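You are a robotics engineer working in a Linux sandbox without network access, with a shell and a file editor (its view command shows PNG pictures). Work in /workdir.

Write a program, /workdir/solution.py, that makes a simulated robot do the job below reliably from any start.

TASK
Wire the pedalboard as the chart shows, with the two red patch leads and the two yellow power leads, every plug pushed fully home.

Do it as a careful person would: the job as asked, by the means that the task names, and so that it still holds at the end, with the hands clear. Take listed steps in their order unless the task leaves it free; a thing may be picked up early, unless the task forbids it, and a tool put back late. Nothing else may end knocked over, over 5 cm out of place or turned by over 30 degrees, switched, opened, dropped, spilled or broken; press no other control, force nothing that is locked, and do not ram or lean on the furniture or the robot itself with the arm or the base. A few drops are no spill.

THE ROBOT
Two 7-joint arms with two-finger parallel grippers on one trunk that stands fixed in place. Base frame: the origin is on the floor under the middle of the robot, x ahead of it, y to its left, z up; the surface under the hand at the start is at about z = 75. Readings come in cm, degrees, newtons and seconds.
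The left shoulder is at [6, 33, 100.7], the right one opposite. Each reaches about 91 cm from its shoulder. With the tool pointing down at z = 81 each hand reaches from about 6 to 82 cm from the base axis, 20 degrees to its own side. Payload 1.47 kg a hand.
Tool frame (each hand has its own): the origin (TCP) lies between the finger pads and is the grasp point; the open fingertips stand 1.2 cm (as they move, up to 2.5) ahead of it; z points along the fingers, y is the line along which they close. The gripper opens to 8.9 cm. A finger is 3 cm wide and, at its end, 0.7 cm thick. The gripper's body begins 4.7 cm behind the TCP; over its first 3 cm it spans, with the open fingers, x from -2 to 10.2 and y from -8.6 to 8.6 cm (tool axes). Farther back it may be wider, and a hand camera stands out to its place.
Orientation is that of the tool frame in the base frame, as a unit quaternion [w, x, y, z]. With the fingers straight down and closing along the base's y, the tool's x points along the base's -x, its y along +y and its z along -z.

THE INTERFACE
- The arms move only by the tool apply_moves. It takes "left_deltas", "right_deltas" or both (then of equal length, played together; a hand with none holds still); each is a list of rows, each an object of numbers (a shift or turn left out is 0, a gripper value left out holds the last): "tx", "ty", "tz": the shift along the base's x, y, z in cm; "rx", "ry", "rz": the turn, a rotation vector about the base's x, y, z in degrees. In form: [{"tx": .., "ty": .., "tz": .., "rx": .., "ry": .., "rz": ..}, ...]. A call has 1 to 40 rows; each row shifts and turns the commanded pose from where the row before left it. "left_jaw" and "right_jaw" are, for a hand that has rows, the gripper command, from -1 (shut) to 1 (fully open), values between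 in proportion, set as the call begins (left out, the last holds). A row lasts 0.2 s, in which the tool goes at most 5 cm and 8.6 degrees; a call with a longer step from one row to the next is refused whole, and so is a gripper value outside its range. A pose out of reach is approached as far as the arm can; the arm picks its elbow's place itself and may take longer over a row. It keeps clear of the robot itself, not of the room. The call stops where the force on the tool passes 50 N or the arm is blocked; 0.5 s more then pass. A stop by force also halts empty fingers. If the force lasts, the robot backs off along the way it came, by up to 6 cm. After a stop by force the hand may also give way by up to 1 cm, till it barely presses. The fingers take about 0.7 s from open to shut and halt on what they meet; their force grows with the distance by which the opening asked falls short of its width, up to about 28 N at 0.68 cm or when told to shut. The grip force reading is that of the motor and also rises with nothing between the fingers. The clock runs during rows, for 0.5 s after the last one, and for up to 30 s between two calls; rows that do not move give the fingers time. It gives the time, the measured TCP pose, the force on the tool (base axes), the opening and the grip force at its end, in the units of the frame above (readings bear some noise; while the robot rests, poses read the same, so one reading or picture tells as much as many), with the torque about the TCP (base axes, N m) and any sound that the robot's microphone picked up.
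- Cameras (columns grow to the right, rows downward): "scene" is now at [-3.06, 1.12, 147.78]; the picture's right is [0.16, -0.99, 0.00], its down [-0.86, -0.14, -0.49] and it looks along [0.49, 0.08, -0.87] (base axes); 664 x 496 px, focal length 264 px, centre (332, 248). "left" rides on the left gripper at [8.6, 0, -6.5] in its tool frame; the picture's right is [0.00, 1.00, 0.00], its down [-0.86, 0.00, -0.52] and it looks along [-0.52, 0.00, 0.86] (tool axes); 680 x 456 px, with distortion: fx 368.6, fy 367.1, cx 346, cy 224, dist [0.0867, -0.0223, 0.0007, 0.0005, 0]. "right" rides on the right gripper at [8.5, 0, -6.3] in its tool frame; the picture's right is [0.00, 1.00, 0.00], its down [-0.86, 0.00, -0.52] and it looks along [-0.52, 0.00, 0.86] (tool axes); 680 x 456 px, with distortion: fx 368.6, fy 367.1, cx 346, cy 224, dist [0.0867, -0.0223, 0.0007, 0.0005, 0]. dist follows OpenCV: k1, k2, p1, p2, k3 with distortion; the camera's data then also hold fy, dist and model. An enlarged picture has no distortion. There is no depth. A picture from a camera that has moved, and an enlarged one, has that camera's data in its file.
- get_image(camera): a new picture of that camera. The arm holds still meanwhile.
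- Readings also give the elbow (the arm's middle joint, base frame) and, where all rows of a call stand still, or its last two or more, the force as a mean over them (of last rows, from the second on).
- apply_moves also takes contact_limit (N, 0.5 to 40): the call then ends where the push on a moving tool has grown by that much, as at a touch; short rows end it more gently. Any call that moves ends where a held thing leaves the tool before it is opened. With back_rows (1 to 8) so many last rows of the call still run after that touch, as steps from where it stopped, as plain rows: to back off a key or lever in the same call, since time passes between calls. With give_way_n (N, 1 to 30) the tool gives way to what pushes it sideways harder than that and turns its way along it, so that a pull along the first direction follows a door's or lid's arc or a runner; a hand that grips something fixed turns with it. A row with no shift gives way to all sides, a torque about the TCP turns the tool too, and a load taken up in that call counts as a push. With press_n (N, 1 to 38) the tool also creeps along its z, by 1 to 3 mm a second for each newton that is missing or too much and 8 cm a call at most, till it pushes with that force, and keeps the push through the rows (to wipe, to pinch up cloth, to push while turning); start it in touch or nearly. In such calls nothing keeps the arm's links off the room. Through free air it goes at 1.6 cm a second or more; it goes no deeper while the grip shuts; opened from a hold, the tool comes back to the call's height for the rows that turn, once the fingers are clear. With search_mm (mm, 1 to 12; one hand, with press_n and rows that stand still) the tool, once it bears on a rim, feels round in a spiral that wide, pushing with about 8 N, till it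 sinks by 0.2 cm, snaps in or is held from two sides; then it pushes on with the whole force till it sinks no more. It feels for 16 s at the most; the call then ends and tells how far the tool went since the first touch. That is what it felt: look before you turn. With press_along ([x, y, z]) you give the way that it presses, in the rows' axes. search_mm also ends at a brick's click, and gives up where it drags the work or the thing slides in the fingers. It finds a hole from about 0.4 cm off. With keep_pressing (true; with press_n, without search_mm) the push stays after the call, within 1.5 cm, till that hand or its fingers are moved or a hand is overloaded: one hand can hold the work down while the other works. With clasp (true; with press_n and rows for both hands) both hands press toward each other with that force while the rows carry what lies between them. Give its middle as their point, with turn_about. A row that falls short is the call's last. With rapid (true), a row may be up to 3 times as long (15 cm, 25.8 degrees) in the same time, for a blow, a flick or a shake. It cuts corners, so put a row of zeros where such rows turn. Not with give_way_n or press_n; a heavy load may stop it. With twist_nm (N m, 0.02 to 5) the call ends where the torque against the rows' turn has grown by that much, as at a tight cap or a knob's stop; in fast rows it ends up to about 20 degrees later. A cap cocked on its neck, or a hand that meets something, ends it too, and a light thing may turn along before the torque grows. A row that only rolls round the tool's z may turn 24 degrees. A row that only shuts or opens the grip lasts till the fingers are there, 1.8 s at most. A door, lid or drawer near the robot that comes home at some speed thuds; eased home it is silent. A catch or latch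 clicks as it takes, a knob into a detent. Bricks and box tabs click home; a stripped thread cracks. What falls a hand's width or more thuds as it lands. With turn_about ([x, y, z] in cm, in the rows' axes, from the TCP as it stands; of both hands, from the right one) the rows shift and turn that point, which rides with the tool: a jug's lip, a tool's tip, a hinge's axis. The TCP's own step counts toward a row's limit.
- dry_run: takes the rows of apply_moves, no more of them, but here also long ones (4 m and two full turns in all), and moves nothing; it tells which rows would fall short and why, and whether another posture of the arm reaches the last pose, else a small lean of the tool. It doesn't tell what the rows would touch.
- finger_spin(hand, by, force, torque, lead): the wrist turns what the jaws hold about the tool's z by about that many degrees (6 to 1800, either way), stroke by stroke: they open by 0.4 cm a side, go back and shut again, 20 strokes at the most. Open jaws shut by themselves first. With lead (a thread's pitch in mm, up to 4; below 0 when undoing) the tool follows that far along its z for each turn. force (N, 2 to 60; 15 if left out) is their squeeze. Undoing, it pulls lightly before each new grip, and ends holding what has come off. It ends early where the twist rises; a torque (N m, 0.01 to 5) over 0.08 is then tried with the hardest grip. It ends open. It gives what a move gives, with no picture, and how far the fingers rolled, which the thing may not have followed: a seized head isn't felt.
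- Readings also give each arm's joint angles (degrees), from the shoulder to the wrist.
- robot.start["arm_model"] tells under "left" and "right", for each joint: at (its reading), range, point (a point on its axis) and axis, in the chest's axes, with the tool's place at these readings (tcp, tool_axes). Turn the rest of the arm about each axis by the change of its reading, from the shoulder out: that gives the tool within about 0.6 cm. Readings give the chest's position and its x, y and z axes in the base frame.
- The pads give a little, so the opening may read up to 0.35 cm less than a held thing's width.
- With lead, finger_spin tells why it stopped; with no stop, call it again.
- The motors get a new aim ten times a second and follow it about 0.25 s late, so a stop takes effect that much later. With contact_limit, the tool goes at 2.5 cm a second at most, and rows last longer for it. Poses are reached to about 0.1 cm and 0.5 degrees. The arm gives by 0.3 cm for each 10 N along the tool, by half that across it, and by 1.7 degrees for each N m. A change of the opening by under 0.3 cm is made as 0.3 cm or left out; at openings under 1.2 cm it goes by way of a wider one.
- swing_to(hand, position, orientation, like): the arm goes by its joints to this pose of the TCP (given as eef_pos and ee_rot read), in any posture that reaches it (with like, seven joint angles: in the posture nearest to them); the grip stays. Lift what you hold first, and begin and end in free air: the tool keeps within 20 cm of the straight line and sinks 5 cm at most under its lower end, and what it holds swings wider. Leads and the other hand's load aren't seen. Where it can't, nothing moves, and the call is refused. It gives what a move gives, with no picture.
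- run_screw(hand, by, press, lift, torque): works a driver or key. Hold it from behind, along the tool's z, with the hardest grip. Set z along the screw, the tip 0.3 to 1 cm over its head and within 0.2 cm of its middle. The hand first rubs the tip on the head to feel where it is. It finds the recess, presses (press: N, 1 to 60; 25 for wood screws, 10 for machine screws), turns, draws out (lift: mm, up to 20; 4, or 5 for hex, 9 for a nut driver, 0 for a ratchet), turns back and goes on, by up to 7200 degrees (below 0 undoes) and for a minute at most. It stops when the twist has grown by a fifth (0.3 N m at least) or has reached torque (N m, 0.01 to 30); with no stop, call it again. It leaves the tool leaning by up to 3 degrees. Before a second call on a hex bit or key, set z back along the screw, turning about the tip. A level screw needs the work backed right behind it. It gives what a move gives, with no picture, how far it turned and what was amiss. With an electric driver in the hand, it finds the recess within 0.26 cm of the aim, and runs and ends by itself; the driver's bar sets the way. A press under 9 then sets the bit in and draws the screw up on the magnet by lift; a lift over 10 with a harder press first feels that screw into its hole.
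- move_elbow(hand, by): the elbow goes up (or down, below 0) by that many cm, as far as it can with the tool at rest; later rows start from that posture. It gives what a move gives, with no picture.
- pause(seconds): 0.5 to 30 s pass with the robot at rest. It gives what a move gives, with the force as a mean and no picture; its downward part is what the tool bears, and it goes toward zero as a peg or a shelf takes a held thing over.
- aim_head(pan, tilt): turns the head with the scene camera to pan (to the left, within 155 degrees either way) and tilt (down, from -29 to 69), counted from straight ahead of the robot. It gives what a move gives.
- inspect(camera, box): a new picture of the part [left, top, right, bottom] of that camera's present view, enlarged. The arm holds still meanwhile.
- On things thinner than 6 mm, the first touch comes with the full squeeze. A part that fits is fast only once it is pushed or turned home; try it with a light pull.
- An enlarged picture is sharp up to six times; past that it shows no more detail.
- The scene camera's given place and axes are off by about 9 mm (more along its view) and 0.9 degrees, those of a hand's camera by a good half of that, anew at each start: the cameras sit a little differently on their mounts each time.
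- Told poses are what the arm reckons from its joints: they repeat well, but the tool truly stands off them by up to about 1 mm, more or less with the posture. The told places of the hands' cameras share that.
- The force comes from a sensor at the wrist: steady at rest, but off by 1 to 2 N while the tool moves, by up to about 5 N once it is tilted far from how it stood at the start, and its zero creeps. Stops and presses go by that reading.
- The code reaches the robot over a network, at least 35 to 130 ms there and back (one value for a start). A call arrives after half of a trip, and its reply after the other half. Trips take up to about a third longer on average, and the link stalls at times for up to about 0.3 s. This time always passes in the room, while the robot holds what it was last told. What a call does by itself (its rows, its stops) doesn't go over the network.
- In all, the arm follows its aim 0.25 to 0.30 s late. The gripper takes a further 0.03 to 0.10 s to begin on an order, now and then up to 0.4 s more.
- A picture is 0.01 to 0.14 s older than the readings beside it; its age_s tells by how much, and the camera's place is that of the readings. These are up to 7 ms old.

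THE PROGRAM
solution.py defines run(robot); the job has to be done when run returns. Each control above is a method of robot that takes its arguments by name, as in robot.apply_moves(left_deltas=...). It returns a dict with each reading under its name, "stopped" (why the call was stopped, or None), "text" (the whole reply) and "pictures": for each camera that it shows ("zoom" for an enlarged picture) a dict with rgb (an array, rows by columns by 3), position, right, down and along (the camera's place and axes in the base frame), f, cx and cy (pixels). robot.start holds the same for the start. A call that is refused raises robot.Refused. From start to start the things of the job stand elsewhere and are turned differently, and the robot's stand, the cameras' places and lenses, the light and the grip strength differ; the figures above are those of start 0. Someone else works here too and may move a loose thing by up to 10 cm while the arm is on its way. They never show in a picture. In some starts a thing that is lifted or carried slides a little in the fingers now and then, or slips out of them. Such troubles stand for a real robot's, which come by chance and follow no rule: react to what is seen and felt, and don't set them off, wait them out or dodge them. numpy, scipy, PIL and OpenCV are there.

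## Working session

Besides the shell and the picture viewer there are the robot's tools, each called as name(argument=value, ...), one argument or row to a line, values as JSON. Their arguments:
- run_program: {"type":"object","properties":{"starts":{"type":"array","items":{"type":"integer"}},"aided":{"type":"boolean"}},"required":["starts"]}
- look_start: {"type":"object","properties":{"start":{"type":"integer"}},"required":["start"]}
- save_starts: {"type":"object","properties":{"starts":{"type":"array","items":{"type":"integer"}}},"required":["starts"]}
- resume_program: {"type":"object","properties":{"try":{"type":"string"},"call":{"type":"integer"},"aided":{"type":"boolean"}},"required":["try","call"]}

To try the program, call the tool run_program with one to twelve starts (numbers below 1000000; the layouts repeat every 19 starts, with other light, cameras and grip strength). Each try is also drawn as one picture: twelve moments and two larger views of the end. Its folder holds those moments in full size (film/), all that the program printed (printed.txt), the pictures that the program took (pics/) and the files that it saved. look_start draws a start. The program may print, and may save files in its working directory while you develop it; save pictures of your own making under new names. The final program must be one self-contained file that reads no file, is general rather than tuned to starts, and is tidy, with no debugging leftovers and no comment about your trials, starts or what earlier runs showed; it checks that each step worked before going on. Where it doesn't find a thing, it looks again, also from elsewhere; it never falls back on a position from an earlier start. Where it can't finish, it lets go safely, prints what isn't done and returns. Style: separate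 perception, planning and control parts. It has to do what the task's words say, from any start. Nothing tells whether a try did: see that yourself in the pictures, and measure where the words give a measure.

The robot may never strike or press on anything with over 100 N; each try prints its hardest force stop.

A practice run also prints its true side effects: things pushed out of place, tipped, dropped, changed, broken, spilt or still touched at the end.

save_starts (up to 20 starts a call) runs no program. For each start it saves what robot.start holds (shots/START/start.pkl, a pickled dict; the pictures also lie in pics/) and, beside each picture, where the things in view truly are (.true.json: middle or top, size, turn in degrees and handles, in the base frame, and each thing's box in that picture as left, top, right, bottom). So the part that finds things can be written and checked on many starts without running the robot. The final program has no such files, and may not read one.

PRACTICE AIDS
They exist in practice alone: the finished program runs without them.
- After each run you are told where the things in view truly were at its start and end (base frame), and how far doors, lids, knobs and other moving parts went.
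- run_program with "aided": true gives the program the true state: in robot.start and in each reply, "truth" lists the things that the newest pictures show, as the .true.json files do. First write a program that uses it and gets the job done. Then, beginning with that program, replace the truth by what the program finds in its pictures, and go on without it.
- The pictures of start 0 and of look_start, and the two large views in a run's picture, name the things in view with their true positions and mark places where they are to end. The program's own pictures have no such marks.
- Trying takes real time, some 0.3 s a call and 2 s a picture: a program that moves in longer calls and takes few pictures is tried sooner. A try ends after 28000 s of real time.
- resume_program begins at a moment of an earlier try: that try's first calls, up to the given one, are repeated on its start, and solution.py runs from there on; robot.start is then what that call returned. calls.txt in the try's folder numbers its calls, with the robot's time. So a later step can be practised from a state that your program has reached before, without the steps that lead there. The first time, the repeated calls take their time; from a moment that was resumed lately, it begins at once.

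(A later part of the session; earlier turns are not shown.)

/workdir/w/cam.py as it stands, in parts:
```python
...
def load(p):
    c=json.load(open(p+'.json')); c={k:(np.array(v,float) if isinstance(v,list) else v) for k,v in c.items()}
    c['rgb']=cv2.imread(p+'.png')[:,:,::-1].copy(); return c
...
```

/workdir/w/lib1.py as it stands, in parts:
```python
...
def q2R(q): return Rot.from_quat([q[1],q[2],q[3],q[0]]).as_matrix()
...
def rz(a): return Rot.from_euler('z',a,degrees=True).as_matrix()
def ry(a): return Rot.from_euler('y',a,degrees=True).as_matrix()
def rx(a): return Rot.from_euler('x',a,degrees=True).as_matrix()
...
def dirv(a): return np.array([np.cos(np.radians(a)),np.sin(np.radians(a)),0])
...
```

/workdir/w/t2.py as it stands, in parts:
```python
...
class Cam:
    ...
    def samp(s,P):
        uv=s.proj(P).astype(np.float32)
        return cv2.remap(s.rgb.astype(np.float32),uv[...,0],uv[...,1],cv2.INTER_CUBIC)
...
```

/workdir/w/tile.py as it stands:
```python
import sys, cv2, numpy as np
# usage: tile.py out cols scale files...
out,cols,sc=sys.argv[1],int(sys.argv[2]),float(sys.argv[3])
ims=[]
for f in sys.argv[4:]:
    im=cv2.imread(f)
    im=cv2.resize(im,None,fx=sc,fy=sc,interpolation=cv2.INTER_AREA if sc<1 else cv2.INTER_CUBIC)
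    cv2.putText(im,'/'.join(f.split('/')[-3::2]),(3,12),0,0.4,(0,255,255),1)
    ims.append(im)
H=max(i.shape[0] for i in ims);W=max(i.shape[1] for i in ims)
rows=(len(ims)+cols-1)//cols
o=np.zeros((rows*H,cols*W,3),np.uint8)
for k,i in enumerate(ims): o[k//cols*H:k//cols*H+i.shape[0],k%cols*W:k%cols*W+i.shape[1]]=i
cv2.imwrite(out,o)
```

run_program(
  starts=[0],
  aided=true,
)

```text
start 0: the program crashed; ended at 88 s after 60 calls; force stops 0; side effects: pedal power b is still touched; picture: runs/008_start0/film.png
truly, at the start (base frame, cm): red patch lead middle [37.6, 11.5, 75.4]; jack plug middle [41.1, 2.5, 75.7], turned -177.0 degrees; jack plug middle [35.1, 2.1, 75.7], turned -177.0 degrees; red patch lead middle [36.2, -21.4, 75.4]; jack plug middle [35.4, -11.8, 75.7], turned -13.0 degrees; jack plug middle [41.3, -13.1, 75.7], turned -13.0 degrees; yellow power lead middle [26.6, 23.4, 75.2]; power plug middle [31.1, 12.5, 75.5], turned -172.0 degrees; power plug middle [25.2, 11.7, 75.5], turned -172.0 degrees; yellow power lead middle [27.3, -14.0, 75.2]; power plug middle [23.8, -2.7, 75.5], turned 3.0 degrees; power plug middle [29.8, -2.4, 75.5], turned 3.0 degrees; pedalboard middle [52.0, -8.0, 79.7], turned -86.0 degrees; purple key switch middle [40.7, -47.8, 76.5], turned -180.0 degrees; orange key switch middle [49.1, -47.8, 76.5], turned -90.0 degrees; wiring chart middle [74.3, -5.1, 88.3], turned -82.0 degrees
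truly, at the end (base frame, cm): red patch lead middle [35.0, 7.8, 78.1]; jack plug middle [42.5, 4.8, 75.7], turned -130.0 degrees; jack plug middle [44.2, 6.4, 80.4], turned -86.0 degrees; red patch lead middle [36.2, -21.4, 75.4]; jack plug middle [35.4, -11.8, 75.7], turned -13.0 degrees; jack plug middle [41.3, -13.1, 75.7], turned -13.0 degrees; yellow power lead middle [29.7, -0.1, 76.6]; power plug middle [35.5, 11.9, 75.5], turned -49.0 degrees; power plug middle [43.0, -2.3, 80.4], turned -87.0 degrees; yellow power lead middle [32.1, -27.5, 77.7]; power plug middle [46.0, -30.8, 80.4], turned -87.0 degrees; power plug middle [29.7, -13.8, 75.5], turned 7.0 degrees; pedalboard middle [52.0, -8.0, 79.7], turned -86.0 degrees; purple key switch middle [40.7, -47.8, 76.5], turned -180.0 degrees; blue key switch middle [44.9, -52.2, 76.5], turned 0.0 degrees; switch rack middle [44.9, -50.0, 75.5], turned -90.0 degrees
33 0.02 1.94 cmd -4.35 -0.00 1.89 [-0.72  1.35 -0.8 ] [0.03, -0.01, 0.07] [] 
-4.13 0.05 1.93 cmd -4.10 0.05 1.87 [-0.26  0.62 -0.7 ] [0.03, -0.01, 0.04] [] 
-3.79 0.05 1.94 cmd -3.85 0.08 1.86 [-0.21 -0.09 -0.3 ] [0.0, -0.03, 0.0] [] 
-3.66 0.06 1.92 cmd -3.60 0.08 1.86 [-2.21 -0.16  0.3 ] [-0.01, 0.02, -0.01] [] 
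-3.54 0.06 1.93 cmd -3.35 0.08 1.89 [-5.03  1.22  1.7 ] [0.04, 0.01, 0.06] [] 
-3.26 0.08 1.93 cmd -3.10 0.13 1.98 [-3.19 -1.4  -1.6 ] [-0.03, 0.08, -0.06] [] 
-2.96 0.03 1.93 cmd -2.85 0.08 1.93 [-3.47  0.62 -0.3 ] [0.01, 0.09, 0.03] [] 
-2.89 0.05 1.94 cmd -2.60 0.11 1.93 [-6.82 -0.17  0.3 ] [0.01, 0.11, 0.0] [] 
-2.82 0.05 1.93 cmd -2.35 0.11 1.96 [-9.42 -0.01  1.  ] [0.03, 0.09, 0.01] [] 
-2.72 0.04 1.95 cmd -2.10 0.11 2.02 [-13.1    2.03   3.2 ] [0.01, 0.09, 0.08] [] 
-2.66 0.06 1.99 cmd -1.85 0.19 2.16 [-14.97  -0.66   0.2 ] [0.0, 0.25, -0.02] [] 
-2.12 0.06 1.96 cmd -1.60 0.17 2.18 [-9.03 -1.84 -2.9 ] [-0.05, 0.25, -0.06] [] 
-1.80 0.06 1.94 cmd -1.35 0.10 2.08 [-9.12 -0.03 -0.4 ] [0.03, 0.16, 0.01] ['heard: snap'] 
   truth [('pe', [52.0, -8.0, 79.7], -86.0, 0)]
-1.80 0.06 1.92 cmd -1.80 0.06 1.94 [-0.17 -1.09 -3.7 ] [0.0, 0.14, -0.02] [] 
open 68.0 [43.17, 6.32, 82.43] [0.001, 0.999, 0.032, -0.001] F [0.1, -0.2, -0.2] T [0.02, 0.01, -0.01] w 2.39 0.1 [39, 10, -4, 130, 1, 40, 38]
   truth []
shut 81.6 [25.13, 12.27, 77.76] [0.002, 0.755, -0.655, 0.001] F [-0.3, -0.2, -0.4] T [0.03, -0.05, 0.0] w 1.01 27.6 [56, -11, -10, 167, -4, 24, -32]
pre 88.2 [42.39, -2.36, 82.64] [-0.001, 1.0, 0.029, 0.001] F [0.0, -0.2, -0.4] T [0.04, 0.0, 0.0] w 1.01 28.2 [50, 18, -6, 119, 2, 43, 46]
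Traceback (most recent call last):
  File "solution.py", line 73, in run
    insert('left',6.2,2.8,2.1,0.15,'give')
    ~~~~~~^^^^^^^^^^^^^^^^^^^^^^^^^^^^^^^^
  File "solution.py", line 60, in insert
    r=b.go(h,b.cmd[h][0]+BX*4,step=0.1,give_way_n=1.5,contact_limit=16,still=0);brief(h,r,s);print(r['text'][-400:])
  File "solution.py", line 23, in go
    s.last=s.r.apply_moves(**k)
           ~~~~~~~~~~~~~~~^^^^^
Refused: the rows must be a list of 1 to 40 entries
```

```bash
cd /workdir; R=$(ls -d runs/*|tail -1); head -32 $R/printed.txt | cut -c1-200
```

```text
shut 12.5 [23.87, -3.25, 77.64] [0.002, 0.689, 0.725, -0.002] F [0.0, 0.2, 0.3] T [-0.03, 0.0, 0.0] w 1.01 28.3 [66, 0, -8, 154, 0, 26, -34]
pre 20.3 [44.12, -30.96, 82.58] [0.0, 1.0, 0.031, 0.0] F [0.1, 0.3, 0.0] T [-0.04, 0.01, 0.01] w 1.01 27.8 [32, -3, -29, 146, -2, 36, 1]
-3.01 0.01 2.16 cmd -2.95 0.00 2.10 [-0.09  0.21  0.  ] [-0.04, 0.0, 0.01] [] 
-2.92 -0.01 2.15 cmd -2.80 -0.00 2.10 [ 0.03  0.5  -0.1 ] [-0.07, 0.01, 0.01] [] 
-2.71 -0.01 2.11 cmd -2.65 0.00 2.10 [-0.5   0.03 -0.4 ] [0.0, -0.05, 0.01] [] 
-2.67 -0.03 2.09 cmd -2.50 -0.01 2.08 [-1.96 -0.88 -0.3 ] [-0.04, -0.01, -0.02] [] 
-2.55 -0.02 2.11 cmd -2.35 -0.05 2.07 [-3.14 -0.5  -1.4 ] [-0.1, 0.05, -0.03] [] 
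-2.42 -0.04 2.12 cmd -2.20 -0.08 2.01 [-5.68  0.56  1.3 ] [-0.03, 0.07, 0.02] [] 
-2.34 -0.04 2.09 cmd -2.05 -0.07 2.06 [-6.28  0.6   1.7 ] [-0.01, 0.06, 0.01] [] 
-2.31 -0.04 2.09 cmd -1.90 -0.06 2.13 [-6.86 -0.77  0.5 ] [-0.03, 0.09, -0.02] [] 
-2.22 -0.04 2.12 cmd -1.75 -0.10 2.15 [-9.18  0.68  1.8 ] [-0.03, 0.12, 0.01] [] 
-2.18 -0.04 2.13 cmd -1.60 -0.09 2.22 [-9.98  0.63  0.8 ] [-0.01, 0.16, 0.01] [] 
-2.13 -0.05 2.14 cmd -1.45 -0.08 2.26 [-11.99   0.55   1.5 ] [-0.03, 0.21, 0.01] [] 
-1.74 -0.04 2.12 cmd -1.30 -0.07 2.32 [-6.08  0.48 -3.7 ] [-0.02, 0.2, 0.0] ['heard: snap'] 
   truth []
-1.76 -0.04 2.09 cmd -1.74 -0.04 2.12 [ 2.41  0.05 -4.7 ] [-0.01, 0.02, 0.0] [] 
open 32.8 [45.55, -30.89, 82.49] [0.0, 1.0, 0.031, 0.0] F [-0.1, 0.0, -0.1] T [-0.01, -0.02, -0.01] w 2.36 0.1 [32, 0, -29, 143, 0, 37, 0]
   truth []
shut 46.5 [34.99, 3.22, 77.62] [0.001, 0.725, -0.689, 0.0] F [0.0, -0.1, -0.3] T [0.01, 0.0, 0.0] w 1.37 27.6 [42, 11, 4, 140, -1, 29, -41]
pre 53.2 [39.94, 6.07, 82.36] [0.002, 1.0, 0.03, 0.0] F [-0.1, -0.1, -0.4] T [0.0, -0.02, 0.0] w 1.37 28.4 [36, 6, 2, 136, 0, 38, 42]
-4.85 -0.01 1.96 cmd -4.85 -0.00 1.90 [-0.01 -0.1  -0.5 ] [0.01, 0.0, 0.0] [] 
-4.63 0.03 1.93 cmd -4.60 -0.00 1.90 [-0.21 -0.19 -0.6 ] [0.02, -0.04, 0.0] [] 
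-4.33 0.02 1.94 cmd -4.35 -0.00 1.89 [-0.72  1.35 -0.8 ] [0.03, -0.01, 0.07] [] 
-4.13 0.05 1.93 cmd -4.10 0.05 1.87 [-0.26  0.62 -0.7 ] [0.03, -0.01, 0.04] [] 
-3.79 0.05 1.94 cmd -3.85 0.08 1.86 [-0.21 -0.09 -0.3 ] [0.0, -0.03, 0.0] [] 
-3.66 0.06 1.92 cmd -3.60 0.08 1.86 [-2.21 -0.16  0.3 ] [-0.01, 0.02, -0.01] [] 
-3.54 0.06 1.93 cmd -3.35 0.08 1.89 [-5.03  1.22  1.7 ] [0.04, 0.01, 0.06] [] 
-3.26 0.08 1.93 cmd -3.10 0.13 1.98 [-3.19 -1.4  -1.6 ] [-0.03, 0.08, -0.06] [] 
-2.96 0.03 1.93 cmd -2.85 0.08 1.93 [-3.47  0.62 -0.3 ] [0.01, 0.09, 0.03] [] 
-2.89 0.05 1.94 cmd -2.60 0.11 1.93 [-6.82 -0.17  0.3 ] [0.01, 0.11, 0.0] [] 
-2.82 0.05 1.93 cmd -2.35 0.11 1.96 [-9.42 -0.01  1.  ] [0.03, 0.09, 0.01] [] 
-2.72 0.04 1.95 cmd -2.10 0.11 2.02 [-13.1    2.03   3.2 ] [0.01, 0.09, 0.08] [] 
```

```bash
cd /workdir; cat w/lib1.py > solution.py; cat >> solution.py <<'E'
def ori(yaw,tilt=0,roll=0): return rz(yaw)@rx(roll)@ry(-tilt)@np.diag([1.,-1,-1])
def ang(h,R):
    M=R@np.diag([1.,-1,-1]); y,r,t=Rot.from_matrix(M).as_euler('ZXY',degrees=True)
    lo=-220 if h=='left' else -140
    return np.array([(y-lo)%360+lo,-t,r])
class A:
    def __init__(s,robot): s.r=robot;s.last=robot.start
    def pose(s,h): return np.array(s.last[h+'_eef_pos'],float), q2R(s.last[h+'_ee_rot'])
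    def rows(s,h,p,a):
        p0,R0=s.pose(h);a0=ang(h,R0);a=np.array(a,float);p=np.array(p,float)
        n=max(1,int(np.ceil(max(np.linalg.norm(p-p0)/4,np.linalg.norm(a-a0)/7.5))))
        Rs=[ori(*(a0+(a-a0)*k/n)) for k in range(n+1)]
        return [dict(zip(['tx','ty','tz','rx','ry','rz'],map(float,np.r_[(p-p0)/n,Rot.from_matrix(Rs[k+1]@Rs[k].T).as_rotvec(degrees=True)]))) for k in range(n)]+[{'tx':0.}]
    def go(s,h,p,a,**k):
        rows=s.rows(h,p,a)
        for i in range(0,len(rows),40): s.last=s.r.apply_moves(**{h+'_deltas':rows[i:i+40]},**k)
        if s.last['stopped']: print('STOP',h,p,a,s.last['stopped'])
def proj(c,P):
    q=(P-c['position'])@np.array([c['right'],c['down'],c['along']]).T
    return q[...,:2]/q[...,2:]*c['f']+[c['cx'],c['cy']]
def run(robot):
    b=A(robot);log=[]
    def keep(tag,r,cam):
        p=dict(r['pictures'][cam]);p['rgb']=__import__('cv2').imencode('.png',p['rgb'])[1];log.append((tag,{k:v for k,v in r.items() if k!='pictures'},p));return r
    def park(h):
        sg=1 if h=='left' else -1
        b.go(h,[30,48*sg,108],[-150*sg,0,0])
    park('left');park('right')
    r=keep('scene',robot.get_image(camera='scene'),'scene');c=r['pictures']['scene'];T=r['truth']
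    pb=[t for t in T if t['name']=='pedalboard'][0]
    yaw=pb['yaw']+90;BX=dirv(yaw);BY=dirv(yaw+90);C=np.array(pb['centre']);C[2]=80.4;C=C-6.1*BX
    def pt(u,v,z): return C-u*BX+v*BY+Z*(z-80.4)
    def zoom(tag,P):
        uv=proj(c,np.array(P));box=[int(x) for x in np.r_[np.maximum(uv.min(0),0),np.minimum(uv.max(0),[664,496])]]
        keep(tag,robot.inspect(camera='scene',box=box),'zoom')
    ch=[t for t in T if t['name']=='wiring chart']
    if ch: keep('chart',robot.inspect(camera='scene',box=[max(0,x) for x in ch[0]['box']]),'zoom')
    zoom('board',[pt(u,v,z) for u in (-12,3) for v in (-28,28) for z in (78,84)])
    for v0,v1 in ((-42,-12),(-15,15),(12,42)):
        zoom('tile',[pt(u,v,z) for u in (0,30) for v in (v0,v1) for z in (75,81)])
    def view(h,tag,target,a,dist):
        R=ori(*a);along=R@np.array([-0.517,0,0.856]);p=target-along*dist-R@np.array([8.6,0,-6.5])
        b.go(h,p,a);keep(tag,robot.get_image(camera=h),h)
    for h,sg in (('left',1),('right',-1)):
        y0=yaw-180*sg;v0=np.clip(10*sg-C[1]*0.5,-16,16)
        for v,az,tilt,dist in ((0,0,-25,30),(0,0,-22,18),(3,45,-15,20),(3,-15,-15,20),(-5,0,-2,24),(0,25,-30,24)):
            view(h,'cal_'+h,pt(0,v0+v*sg,80.4),[y0+az*sg,tilt,0],dist)
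        for t in T:
            if t['name'].endswith('plug') and (np.sin(np.radians(t['yaw']+90))<0)==(h=='left'):
                psi=(t['yaw']+90+180)%360-180
                view(h,'top_'+h,np.array(t['centre']),[psi,20,0],19)
        if h=='left': print(robot.dry_run(left_deltas=[{'tx':40,'rz':100},{'tx':-40},{'rz':120}]))
        park(h)
    pickle.dump(log,open('data.pkl','wb'))
E
```

```text
(no output)
```

run_program(
  starts=[19],
  aided=true,
)

```text
start 19: the program crashed; ended at 6 s after 3 calls; force stops 0; side effects: none; picture: runs/009_start19/film.png
truly, at the start (base frame, cm): red patch lead middle [37.6, 11.5, 75.4]; jack plug middle [41.1, 2.5, 75.7], turned -177.0 degrees; jack plug middle [35.1, 2.1, 75.7], turned -177.0 degrees; red patch lead middle [36.2, -21.4, 75.4]; jack plug middle [35.4, -11.8, 75.7], turned -13.0 degrees; jack plug middle [41.3, -13.1, 75.7], turned -13.0 degrees; yellow power lead middle [26.6, 23.4, 75.2]; power plug middle [31.1, 12.5, 75.5], turned -172.0 degrees; power plug middle [25.2, 11.7, 75.5], turned -172.0 degrees; yellow power lead middle [27.3, -14.0, 75.2]; power plug middle [23.8, -2.7, 75.5], turned 3.0 degrees; power plug middle [29.8, -2.4, 75.5], turned 3.0 degrees; pedalboard middle [52.0, -8.0, 79.7], turned -86.0 degrees
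truly, at the end (base frame, cm): red patch lead middle [37.6, 11.5, 75.4]; jack plug middle [41.1, 2.5, 75.7], turned -177.0 degrees; jack plug middle [35.1, 2.1, 75.7], turned -177.0 degrees; red patch lead middle [36.2, -21.4, 75.4]; jack plug middle [35.4, -11.8, 75.7], turned -13.0 degrees; jack plug middle [41.3, -13.1, 75.7], turned -13.0 degrees; yellow power lead middle [26.6, 23.4, 75.2]; power plug middle [31.1, 12.5, 75.5], turned -172.0 degrees; power plug middle [25.2, 11.7, 75.5], turned -172.0 degrees; yellow power lead middle [27.3, -14.0, 75.2]; power plug middle [23.8, -2.7, 75.5], turned 3.0 degrees; power plug middle [29.8, -2.4, 75.5], turned 3.0 degrees; purple key switch middle [40.7, -47.8, 76.5], turned -180.0 degrees; blue key switch middle [44.9, -52.2, 76.5], turned 0.0 degrees; switch rack middle [44.9, -50.0, 75.5], turned -90.0 degrees; orange key switch middle [49.1, -47.8, 76.5], turned -90.0 degrees
Traceback (most recent call last):
  File "solution.py", line 62, in run
    pb=[t for t in T if t['name']=='pedalboard'][0]
       ~~~~~~~~~~~~~~~~~~~~~~~~~~~~~~~~~~~~~~~~~^^^
IndexError: list index out of range
```

```bash
cd /workdir; R=$(ls -d runs/*|tail -1); python3 w/tile.py w/t.png 4 0.5 $(ls $R/pics/*.png | tail -n +4 | head -16)
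```

```text
(no output)
```

View /workdir/w/t.png

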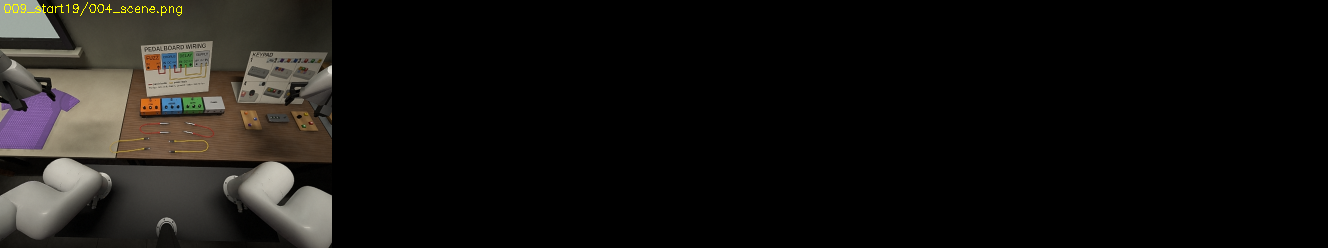

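```bash
cd /workdir; ls; ls w runs shots; cat w/lib1.py; echo ------; cat solution.py | sed -n '/^def ori/,$p'
```

```text
pics
runs
shots
solution.py
start0
w
runs:
002_start0
003_start0
004_start0
005_start0
006_start0
007_start0
008_start0
009_start19

shots:
0
1
10
11
12
13
14
15
16
17
18
2
3
4
5
6
7
8
9

w:
cam.py
kin.py
lib0.py
lib1.py
m0.png
m1.png
m2.png
m3.png
m4.png
mont.py
t.png
t1.py
t2.png
t2.py
t_left.png
t_right.png
tile.py
import numpy as np, pickle, time
from scipy.spatial.transform import Rotation as Rot
np.set_printoptions(precision=2,suppress=True,linewidth=200)
def q2R(q): return Rot.from_quat([q[1],q[2],q[3],q[0]]).as_matrix()
DOWN=np.diag([-1.,1,-1]); Z=np.array([0,0,1.])
def rz(a): return Rot.from_euler('z',a,degrees=True).as_matrix()
def ry(a): return Rot.from_euler('y',a,degrees=True).as_matrix()
def rx(a): return Rot.from_euler('x',a,degrees=True).as_matrix()
def far(psi): return rz(psi+180)@DOWN
def jaw(w): return w/8.9*2-1
def dirv(a): return np.array([np.cos(np.radians(a)),np.sin(np.radians(a)),0])
class B:
    def __init__(s,robot):
        s.r=robot; s.last=robot.start; s.cmd={h:s.pose(h) for h in ('left','right')}
    def pose(s,h): return np.array(s.last[h+'_eef_pos'],float), q2R(s.last[h+'_ee_rot'])
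    def go(s,h,p=None,R=None,jaw=None,step=4,ang=8,still=1,**k):
        p0,R0=s.cmd[h]
        p=p0 if p is None else np.array(p,float); R=R0 if R is None else R
        d=p-p0; w=Rot.from_matrix(R@R0.T).as_rotvec(degrees=True)
        n=max(1,int(np.ceil(max(np.linalg.norm(d)/step,np.linalg.norm(w)/ang))))
        k[h+'_deltas']=[dict(zip(['tx','ty','tz','rx','ry','rz'],map(float,np.r_[d,w]/n)))]*n+[{'tx':0.0}]*still
        if jaw is not None:k[h+'_jaw']=jaw
        s.last=s.r.apply_moves(**k)
        s.cmd[h]=(p,R)
        if s.last['stopped'] or 'press_n' in k: s.cmd[h]=s.pose(h)
        return s.last
def show(tag,r,h):
    print(tag,r['t'],r[h+'_eef_pos'],r[h+'_ee_rot'],'F',r[h+'_contact_force'],'T',r[h+'_torque'],'w',r[h+'_gripper_width'],r[h+'_finger_force'],[round(x) for x in r[h+'_joint angles']])
    for l in r['text'].split('\n'):
        if not l.startswith(('t:','left','right','chest','head')): print('    ',l)
def truth(r,kinds=('jack plug','power plug','pedalboard')):
    print('   truth',[(t['name'][:2],t['centre'],t['yaw'],t['tilt']) for t in r['truth'] if t['name'] in kinds])
------
def ori(yaw,tilt=0,roll=0): return rz(yaw)@rx(roll)@ry(-tilt)@np.diag([1.,-1,-1])
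def ang(h,R):
    M=R@np.diag([1.,-1,-1]); y,r,t=Rot.from_matrix(M).as_euler('ZXY',degrees=True)
    lo=-220 if h=='left' else -140
    return np.array([(y-lo)%360+lo,-t,r])
class A:
    def __init__(s,robot): s.r=robot;s.last=robot.start
    def pose(s,h): return np.array(s.last[h+'_eef_pos'],float), q2R(s.last[h+'_ee_rot'])
    def rows(s,h,p,a):
        p0,R0=s.pose(h);a0=ang(h,R0);a=np.array(a,float);p=np.array(p,float)
        n=max(1,int(np.ceil(max(np.linalg.norm(p-p0)/4,np.linalg.norm(a-a0)/7.5))))
        Rs=[ori(*(a0+(a-a0)*k/n)) for k in range(n+1)]
        return [dict(zip(['tx','ty','tz','rx','ry','rz'],map(float,np.r_[(p-p0)/n,Rot.from_matrix(Rs[k+1]@Rs[k].T).as_rotvec(degrees=True)]))) for k in range(n)]+[{'tx':0.}]
    def go(s,h,p,a,**k):
        rows=s.rows(h,p,a)
        for i in range(0,len(rows),40): s.last=s.r.apply_moves(**{h+'_deltas':rows[i:i+40]},**k)
        if s.last['stopped']: print('STOP',h,p,a,s.last['stopped'])
def proj(c,P):
    q=(P-c['position'])@np.array([c['right'],c['down'],c['along']]).T
    return q[...,:2]/q[...,2:]*c['f']+[c['cx'],c['cy']]
def run(robot):
    b=A(robot);log=[]
    def keep(tag,r,cam):
        p=dict(r['pictures'][cam]);p['rgb']=__import__('cv2').imencode('.png',p['rgb'])[1];log.append((tag,{k:v for k,v in r.items() if k!='pictures'},p));return r
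    def park(h):
        sg=1 if h=='left' else -1
        b.go(h,[30,48*sg,108],[-150*sg,0,0])
    park('left');park('right')
    r=keep('scene',robot.get_image(camera='scene'),'scene');c=r['pictures']['scene'];T=r['truth']
    pb=[t for t in T if t['name']=='pedalboard'][0]
    yaw=pb['yaw']+90;BX=dirv(yaw);BY=dirv(yaw+90);C=np.array(pb['centre']);C[2]=80.4;C=C-6.1*BX
    def pt(u,v,z): return C-u*BX+v*BY+Z*(z-80.4)
    def zoom(tag,P):
        uv=proj(c,np.array(P));box=[int(x) for x in np.r_[np.maximum(uv.min(0),0),np.minimum(uv.max(0),[664,496])]]
        keep(tag,robot.inspect(camera='scene',box=box),'zoom')
    ch=[t for t in T if t['name']=='wiring chart']
    if ch: keep('chart',robot.inspect(camera='scene',box=[max(0,x) for x in ch[0]['box']]),'zoom')
    zoom('board',[pt(u,v,z) for u in (-12,3) for v in (-28,28) for z in (78,84)])
    for v0,v1 in ((-42,-12),(-15,15),(12,42)):
        zoom('tile',[pt(u,v,z) for u in (0,30) for v in (v0,v1) for z in (75,81)])
    def view(h,tag,target,a,dist):
        R=ori(*a);along=R@np.array([-0.517,0,0.856]);p=target-along*dist-R@np.array([8.6,0,-6.5])
        b.go(h,p,a);keep(tag,robot.get_image(camera=h),h)
    for h,sg in (('left',1),('right',-1)):
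        y0=yaw-180*sg;v0=np.clip(10*sg-C[1]*0.5,-16,16)
        for v,az,tilt,dist in ((0,0,-25,30),(0,0,-22,18),(3,45,-15,20),(3,-15,-15,20),(-5,0,-2,24),(0,25,-30,24)):
            view(h,'cal_'+h,pt(0,v0+v*sg,80.4),[y0+az*sg,tilt,0],dist)
        for t in T:
            if t['name'].endswith('plug') and (np.sin(np.radians(t['yaw']+90))<0)==(h=='left'):
                psi=(t['yaw']+90+180)%360-180
                view(h,'top_'+h,np.array(t['centre']),[psi,20,0],19)
        if h=='left': print(robot.dry_run(left_deltas=[{'tx':40,'rz':100},{'tx':-40},{'rz':120}]))
        park(h)
    pickle.dump(log,open('data.pkl','wb'))
```

```bash
cd /workdir; cat w/t2.py; echo -----; cat w/cam.py; ls shots/0 shots/0/pics; cat shots/0/pics/000_scene.true.json | head -c 3000
```

```text
import numpy as np, cv2, pickle,sys
from scipy.optimize import least_squares
from scipy.spatial.transform import Rotation as Rot
from lib1 import *
from cam import load
class Cam:
    def __init__(s,p,pos=None,R=None):
        s.rgb=p['rgb'];s.pos=np.array(p['position'],float) if pos is None else pos
        s.R=np.array([p['right'],p['down'],p['along']],float).T if R is None else R
        s.f=np.array([p['f'],p.get('fy',p['f'])]);s.c=np.array([p['cx'],p['cy']]);s.d=np.array(p.get('dist',np.zeros(5)))
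    def proj(s,P):
        q=(P-s.pos)@s.R;x=q[...,0]/q[...,2];y=q[...,1]/q[...,2];r=x*x+y*y
        k1,k2,p1,p2,k3=s.d;g=1+r*(k1+r*(k2+r*k3))
        return np.stack([x*g+2*p1*x*y+p2*(r+2*x*x),y*g+p1*(r+2*y*y)+2*p2*x*y],-1)*s.f+s.c
    def samp(s,P):
        uv=s.proj(P).astype(np.float32)
        return cv2.remap(s.rgb.astype(np.float32),uv[...,0],uv[...,1],cv2.INTER_CUBIC)
def ringscore(im,radii,res):
    im=cv2.GaussianBlur(np.sqrt(np.maximum(im,0)+4),(0,0),1.0)
    gx=cv2.Sobel(im,-1,1,0)/8;gy=cv2.Sobel(im,-1,0,1)/8
    a=(gx*gx-gy*gy).sum(-1);b=(2*gx*gy).sum(-1);m=np.sqrt(a*a+b*b);n=m+0.01
    a/=n;b/=n
    k=int(max(radii)/res)+4;y,x=np.mgrid[-k:k+1,-k:k+1];r=np.hypot(x,y);t=np.arctan2(y,x)
    w=sum(np.exp(-0.5*((r-q/res)/1.0)**2)/q for q in radii);w/=w.sum()
    return cv2.filter2D(a,-1,w*np.cos(2*t))+cv2.filter2D(b,-1,w*np.sin(2*t))
S=[(22.2,'j'),(14.7,'j'),(9.9,'j'),(6.15,'d'),(2.4,'j'),(-2.4,'j'),(-6.15,'d'),(-9.9,'j'),(-14.7,'d'),(-18.45,'d'),(-22.2,'d')]
RAD={'j':[0.36,0.78],'d':[0.33,0.44,0.62]}
def main():
    log=pickle.load(open('../runs/005_start0/cal.pkl','rb'))
    BX=dirv(4);BY=dirv(94);C=np.array([52,-8,79.55])
    res=0.025;g=np.arange(-80,81)*res
    for hand in ('left','right'):
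        obs=[];tiles=[]
        for h,r,p in log:
            if h!=hand: continue
            c=Cam(p);row=[]
            for i,(v,k) in enumerate(S):
                o=C-5.7*BX+v*BY;uv=c.proj(o)
                P=o+g[None,:,None]*(-BY)+g[:,None,None]*(-Z)
                im=c.samp(P);sc=ringscore(im,RAD[k],res)[30:-30,30:-30]
                j=np.unravel_index(sc.argmax(),sc.shape);ok=20<uv[0]<660 and sc.max()>0.3
                t=np.clip(im,0,255).astype(np.uint8)
                cv2.circle(t,(int(j[1]+30),int(j[0]+30)),2,(0,255,0) if ok else (255,0,0),-1);cv2.putText(t,'%.2f'%sc.max(),(2,12),0,.4,(255,255,255))
                row.append(t[20:-20,20:-20])
                if ok: obs.append((c,i,c.proj(P[j[0]+30,j[1]+30])))
            tiles.append(np.hstack(row))
        cv2.imwrite(f't_{hand}.png',np.vstack(tiles)[:,:,::-1])
        def f(x,free=True):
            e=[]
            for c,i,uv in obs:
                cc=Cam.__new__(Cam);cc.__dict__=dict(c.__dict__);cc.pos=c.pos+c.R@x[:3];cc.R=c.R@Rot.from_rotvec(x[3:6],degrees=True).as_matrix()
                P=np.array([52,-8,x[6]])+x[7]*dirv(x[8])+(S[i][0]+x[9+i])*dirv(x[8]+90)
                e+=list(cc.proj(P)-uv)
            return np.r_[e,x[:6]*0.3]
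        x0=np.r_[np.zeros(6),79.5,-5.8,4,np.zeros(11)]
        o=least_squares(f,x0,loss='soft_l1',f_scale=0.7)
        print(hand,len(obs),o.x[:9],o.x[9:]+[s[0] for s in S],'rms',np.sqrt(np.mean(o.fun**2)),np.median(abs(o.fun)))
        print(np.sqrt(np.diag(np.linalg.inv(o.jac.T@o.jac)))[:10]*0.5)
if __name__=='__main__': main()
-----
import numpy as np, json, cv2
def load(p):
    c=json.load(open(p+'.json')); c={k:(np.array(v,float) if isinstance(v,list) else v) for k,v in c.items()}
    c['rgb']=cv2.imread(p+'.png')[:,:,::-1].copy(); return c
def ray(c,u,v):
    K=np.array([[c['f'],0,c['cx']],[0,c.get('fy',c['f']),c['cy']],[0,0,1]])
    x,y=cv2.undistortPoints(np.array([[[u,v]]],float),K,c.get('dist',np.zeros(5)))[0,0]
    d=c['right']*x+c['down']*y+c['along']; return d/np.linalg.norm(d)
def tri(obs):
    A=np.zeros((3,3));b=np.zeros(3)
    for c,u,v in obs:
        d=ray(c,u,v);M=np.eye(3)-np.outer(d,d);A+=M;b+=M@c['position']
    return np.linalg.solve(A,b)
def onz(c,u,v,z):
    d=ray(c,u,v);return c['position']+d*(z-c['position'][2])/d[2]
shots/0:
pics
start.pkl

shots/0/pics:
000_left.json
000_left.png
000_left.true.json
000_right.json
000_right.png
000_right.true.json
000_scene.json
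000_scene.png
000_scene.true.json
{"time_s": 0.0, "things": [{"name": "red patch lead", "centre": [37.6, 11.5, 75.4], "corners": [[35.7, 15.5, 75.2], [34.9, 5.6, 75.7], [40.9, 6.0, 75.7], [39.1, 15.8, 75.2]], "top_z": 75.7, "box": [299, 235, 334, 255]}, {"name": "jack plug", "centre": [41.1, 2.5, 75.7], "size": [1.4, 1.4, 7.2], "yaw": -177.0, "tilt": 90, "foot_top_z": [75.0, 76.4], "box": [334, 235, 357, 240]}, {"name": "jack plug", "centre": [35.1, 2.1, 75.7], "size": [1.4, 1.4, 7.2], "yaw": -177.0, "tilt": 90, "foot_top_z": [75.0, 76.4], "box": [332, 252, 356, 257]}, {"name": "red patch lead", "centre": [36.2, -21.4, 75.4], "corners": [[33.6, -25.1, 75.2], [36.9, -25.7, 75.2], [40.5, -16.6, 75.7], [34.6, -15.2, 75.7]], "top_z": 75.7, "box": [402, 247, 439, 273]}, {"name": "jack plug", "centre": [35.4, -11.8, 75.7], "size": [1.4, 1.4, 7.2], "yaw": -13.0, "tilt": 90, "foot_top_z": [75.0, 76.4], "box": [379, 255, 402, 265]}, {"name": "jack plug", "centre": [41.3, -13.1, 75.7], "size": [1.4, 1.4, 7.2], "yaw": -13.0, "tilt": 90, "foot_top_z": [75.0, 76.4], "box": [384, 240, 407, 248]}, {"name": "yellow power lead", "centre": [26.6, 23.4, 75.2], "corners": [[23.2, 30.0, 75.2], [24.9, 13.8, 75.5], [30.8, 14.6, 75.5], [27.7, 30.5, 75.2]], "top_z": 75.5, "box": [241, 261, 301, 283]}, {"name": "power plug", "centre": [31.1, 12.5, 75.5], "size": [1.0, 1.0, 4.6], "yaw": -172.0, "tilt": 90, "foot_top_z": [75.0, 76.0], "box": [301, 261, 316, 264]}, {"name": "power plug", "centre": [25.2, 11.7, 75.5], "size": [1.0, 1.0, 4.6], "yaw": -172.0, "tilt": 90, "foot_top_z": [75.0, 76.0], "box": [300, 279, 315, 283]}, {"name": "yellow power lead", "centre": [27.3, -14.0, 75.2], "corners": [[23.9, -4.9, 75.5], [25.5, -20.9, 75.2], [30.0, -20.9, 75.2], [29.9, -4.6, 75.5]], "top_z": 75.5, "box":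 [365, 273, 425, 299]}, {"name": "power plug", "centre": [23.8, -2.7, 75.5], "size": [1.0, 1.0, 4.6], "yaw": 3.0, "tilt": 90, "foot_top_z": [75.0, 76.0], "box": [349, 290, 365, 295]}, {"name": "power plug", "centre": [29.8, -2.4, 75.5], "size": [1.0, 1.0, 4.6], "yaw": 3.0, "tilt": 90, "foot_top_z": [75.0, 76.0], "box": [350, 271, 365, 275]}, {"name": "pedalboard", "centre": [52.0, -8.0, 79.7], "size": [50.8, 12.2, 9.4], "yaw": -86.0, "tilt": 0, "foot_top_z": [75.0, 84.4], "box": [301, 188, 467, 234]}, {"name": "purple key switch", "centre": [40.7, -47.8, 76.5], "size": [1.6, 1.6, 1.8], "yaw": -180.0, "tilt": 0, "foot_top_z": [75.6, 77.5], "box": [508, 255, 515, 261]}, {"name": "orange key switch", "centre": [49.1, -47.8, 76.5], "size": [1.6, 1.6, 1.8], "yaw": -90.0, "tilt": 0, "foot_top_z": [75.6, 77.5], "box": [503, 232, 510, 238]}, {"name": "wiring chart", "centre": [74.3, -5.1, 88.3], "size": [42.0, 19.3, 26.5], "yaw": -82.0, "tilt": 0, "foot_top_z": [75.0, 101.5], "box": [317, 85, 458, 186]}]}
```

View /workdir/start0/pics/000_scene.png

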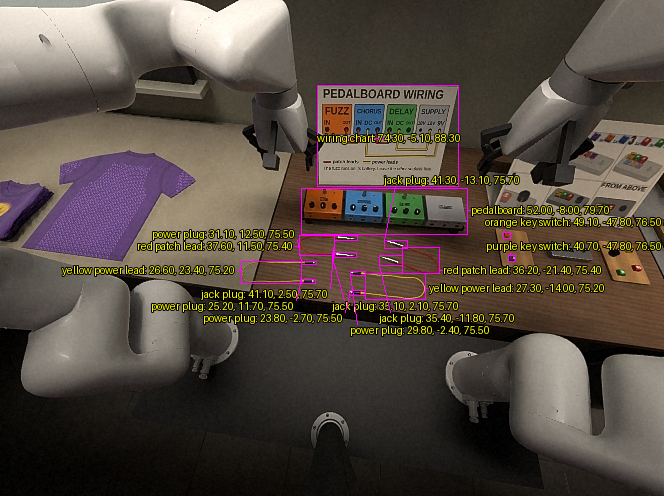

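```bash
cd /workdir; ls runs/009_start19 runs/009_start19/pics; cat runs/009_start19/printed.txt | tail -20; for i in $(seq 0 18); do python3 - <<E
import json
t=json.load(open('shots/$i/pics/000_scene.true.json'))['things']
print($i,[(x['name'][:6],x['centre'],x.get('yaw')) for x in t if x['name'] in('pedalboard','wiring chart')])
E
done
```

```text
runs/009_start19:
calls.txt
film
film.png
pics
printed.txt
solution.py

runs/009_start19/pics:
000_left.json
000_left.png
000_right.json
000_right.png
000_scene.json
000_scene.png
004_scene.json
004_scene.png
Traceback (most recent call last):
  File "solution.py", line 62, in run
    pb=[t for t in T if t['name']=='pedalboard'][0]
       ~~~~~~~~~~~~~~~~~~~~~~~~~~~~~~~~~~~~~~~~~^^^
IndexError: list index out of range
0 [('pedalb', [52.0, -8.0, 79.7], -86.0), ('wiring', [74.3, -5.1, 88.3], -82.0)]
1 [('pedalb', [63.8, -7.7, 79.7], -91.0)]
2 [('pedalb', [53.7, -2.6, 79.7], -89.0)]
3 [('pedalb', [58.4, 13.8, 79.7], -89.0)]
4 [('pedalb', [56.6, -1.5, 79.7], -94.0)]
5 [('pedalb', [52.9, -8.4, 79.7], -91.0), ('wiring', [74.6, -9.4, 88.3], -79.0)]
6 [('pedalb', [52.3, -1.0, 79.7], -90.0)]
7 [('pedalb', [52.1, 9.4, 79.7], -95.0)]
8 [('pedalb', [53.4, 9.7, 79.7], -89.0)]
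9 [('pedalb', [65.3, -2.6, 79.7], -91.0)]
10 [('pedalb', [62.7, 13.5, 79.7], -86.0)]
11 [('pedalb', [57.7, -9.7, 79.7], -84.0)]
12 [('pedalb', [65.3, 9.2, 79.7], -89.0)]
13 [('pedalb', [68.2, -9.9, 79.7], -89.0)]
14 []
15 [('pedalb', [61.7, 1.6, 79.7], -87.0)]
16 [('pedalb', [63.1, -9.4, 79.7], -92.0)]
17 [('pedalb', [57.5, -2.5, 79.7], -93.0)]
18 [('pedalb', [58.0, 4.0, 79.7], -88.0)]
```

```bash
cd /workdir/w; cat > t3.py <<'E'
import numpy as np, cv2, pickle, json
from t2 import Cam
from cam import load
ims=[]
for i in range(19):
    p=pickle.load(open(f'../shots/{i}/start.pkl','rb'))['pictures']['scene']
    c=Cam(p)
    x=np.arange(85,35,-0.25);y=np.arange(50,-50,-0.25)
    P=np.stack(np.broadcast_arrays(x[:,None],y[None],83.),-1)
    ims.append(np.clip(c.samp(P),0,255).astype(np.uint8))
ims.append(ims[0]*0)
cv2.imwrite('t.png',np.vstack([np.hstack(ims[k*4:k*4+4]) for k in range(5)])[:,:,::-1])
E
python3 t3.py
```

```text
(no output)
```

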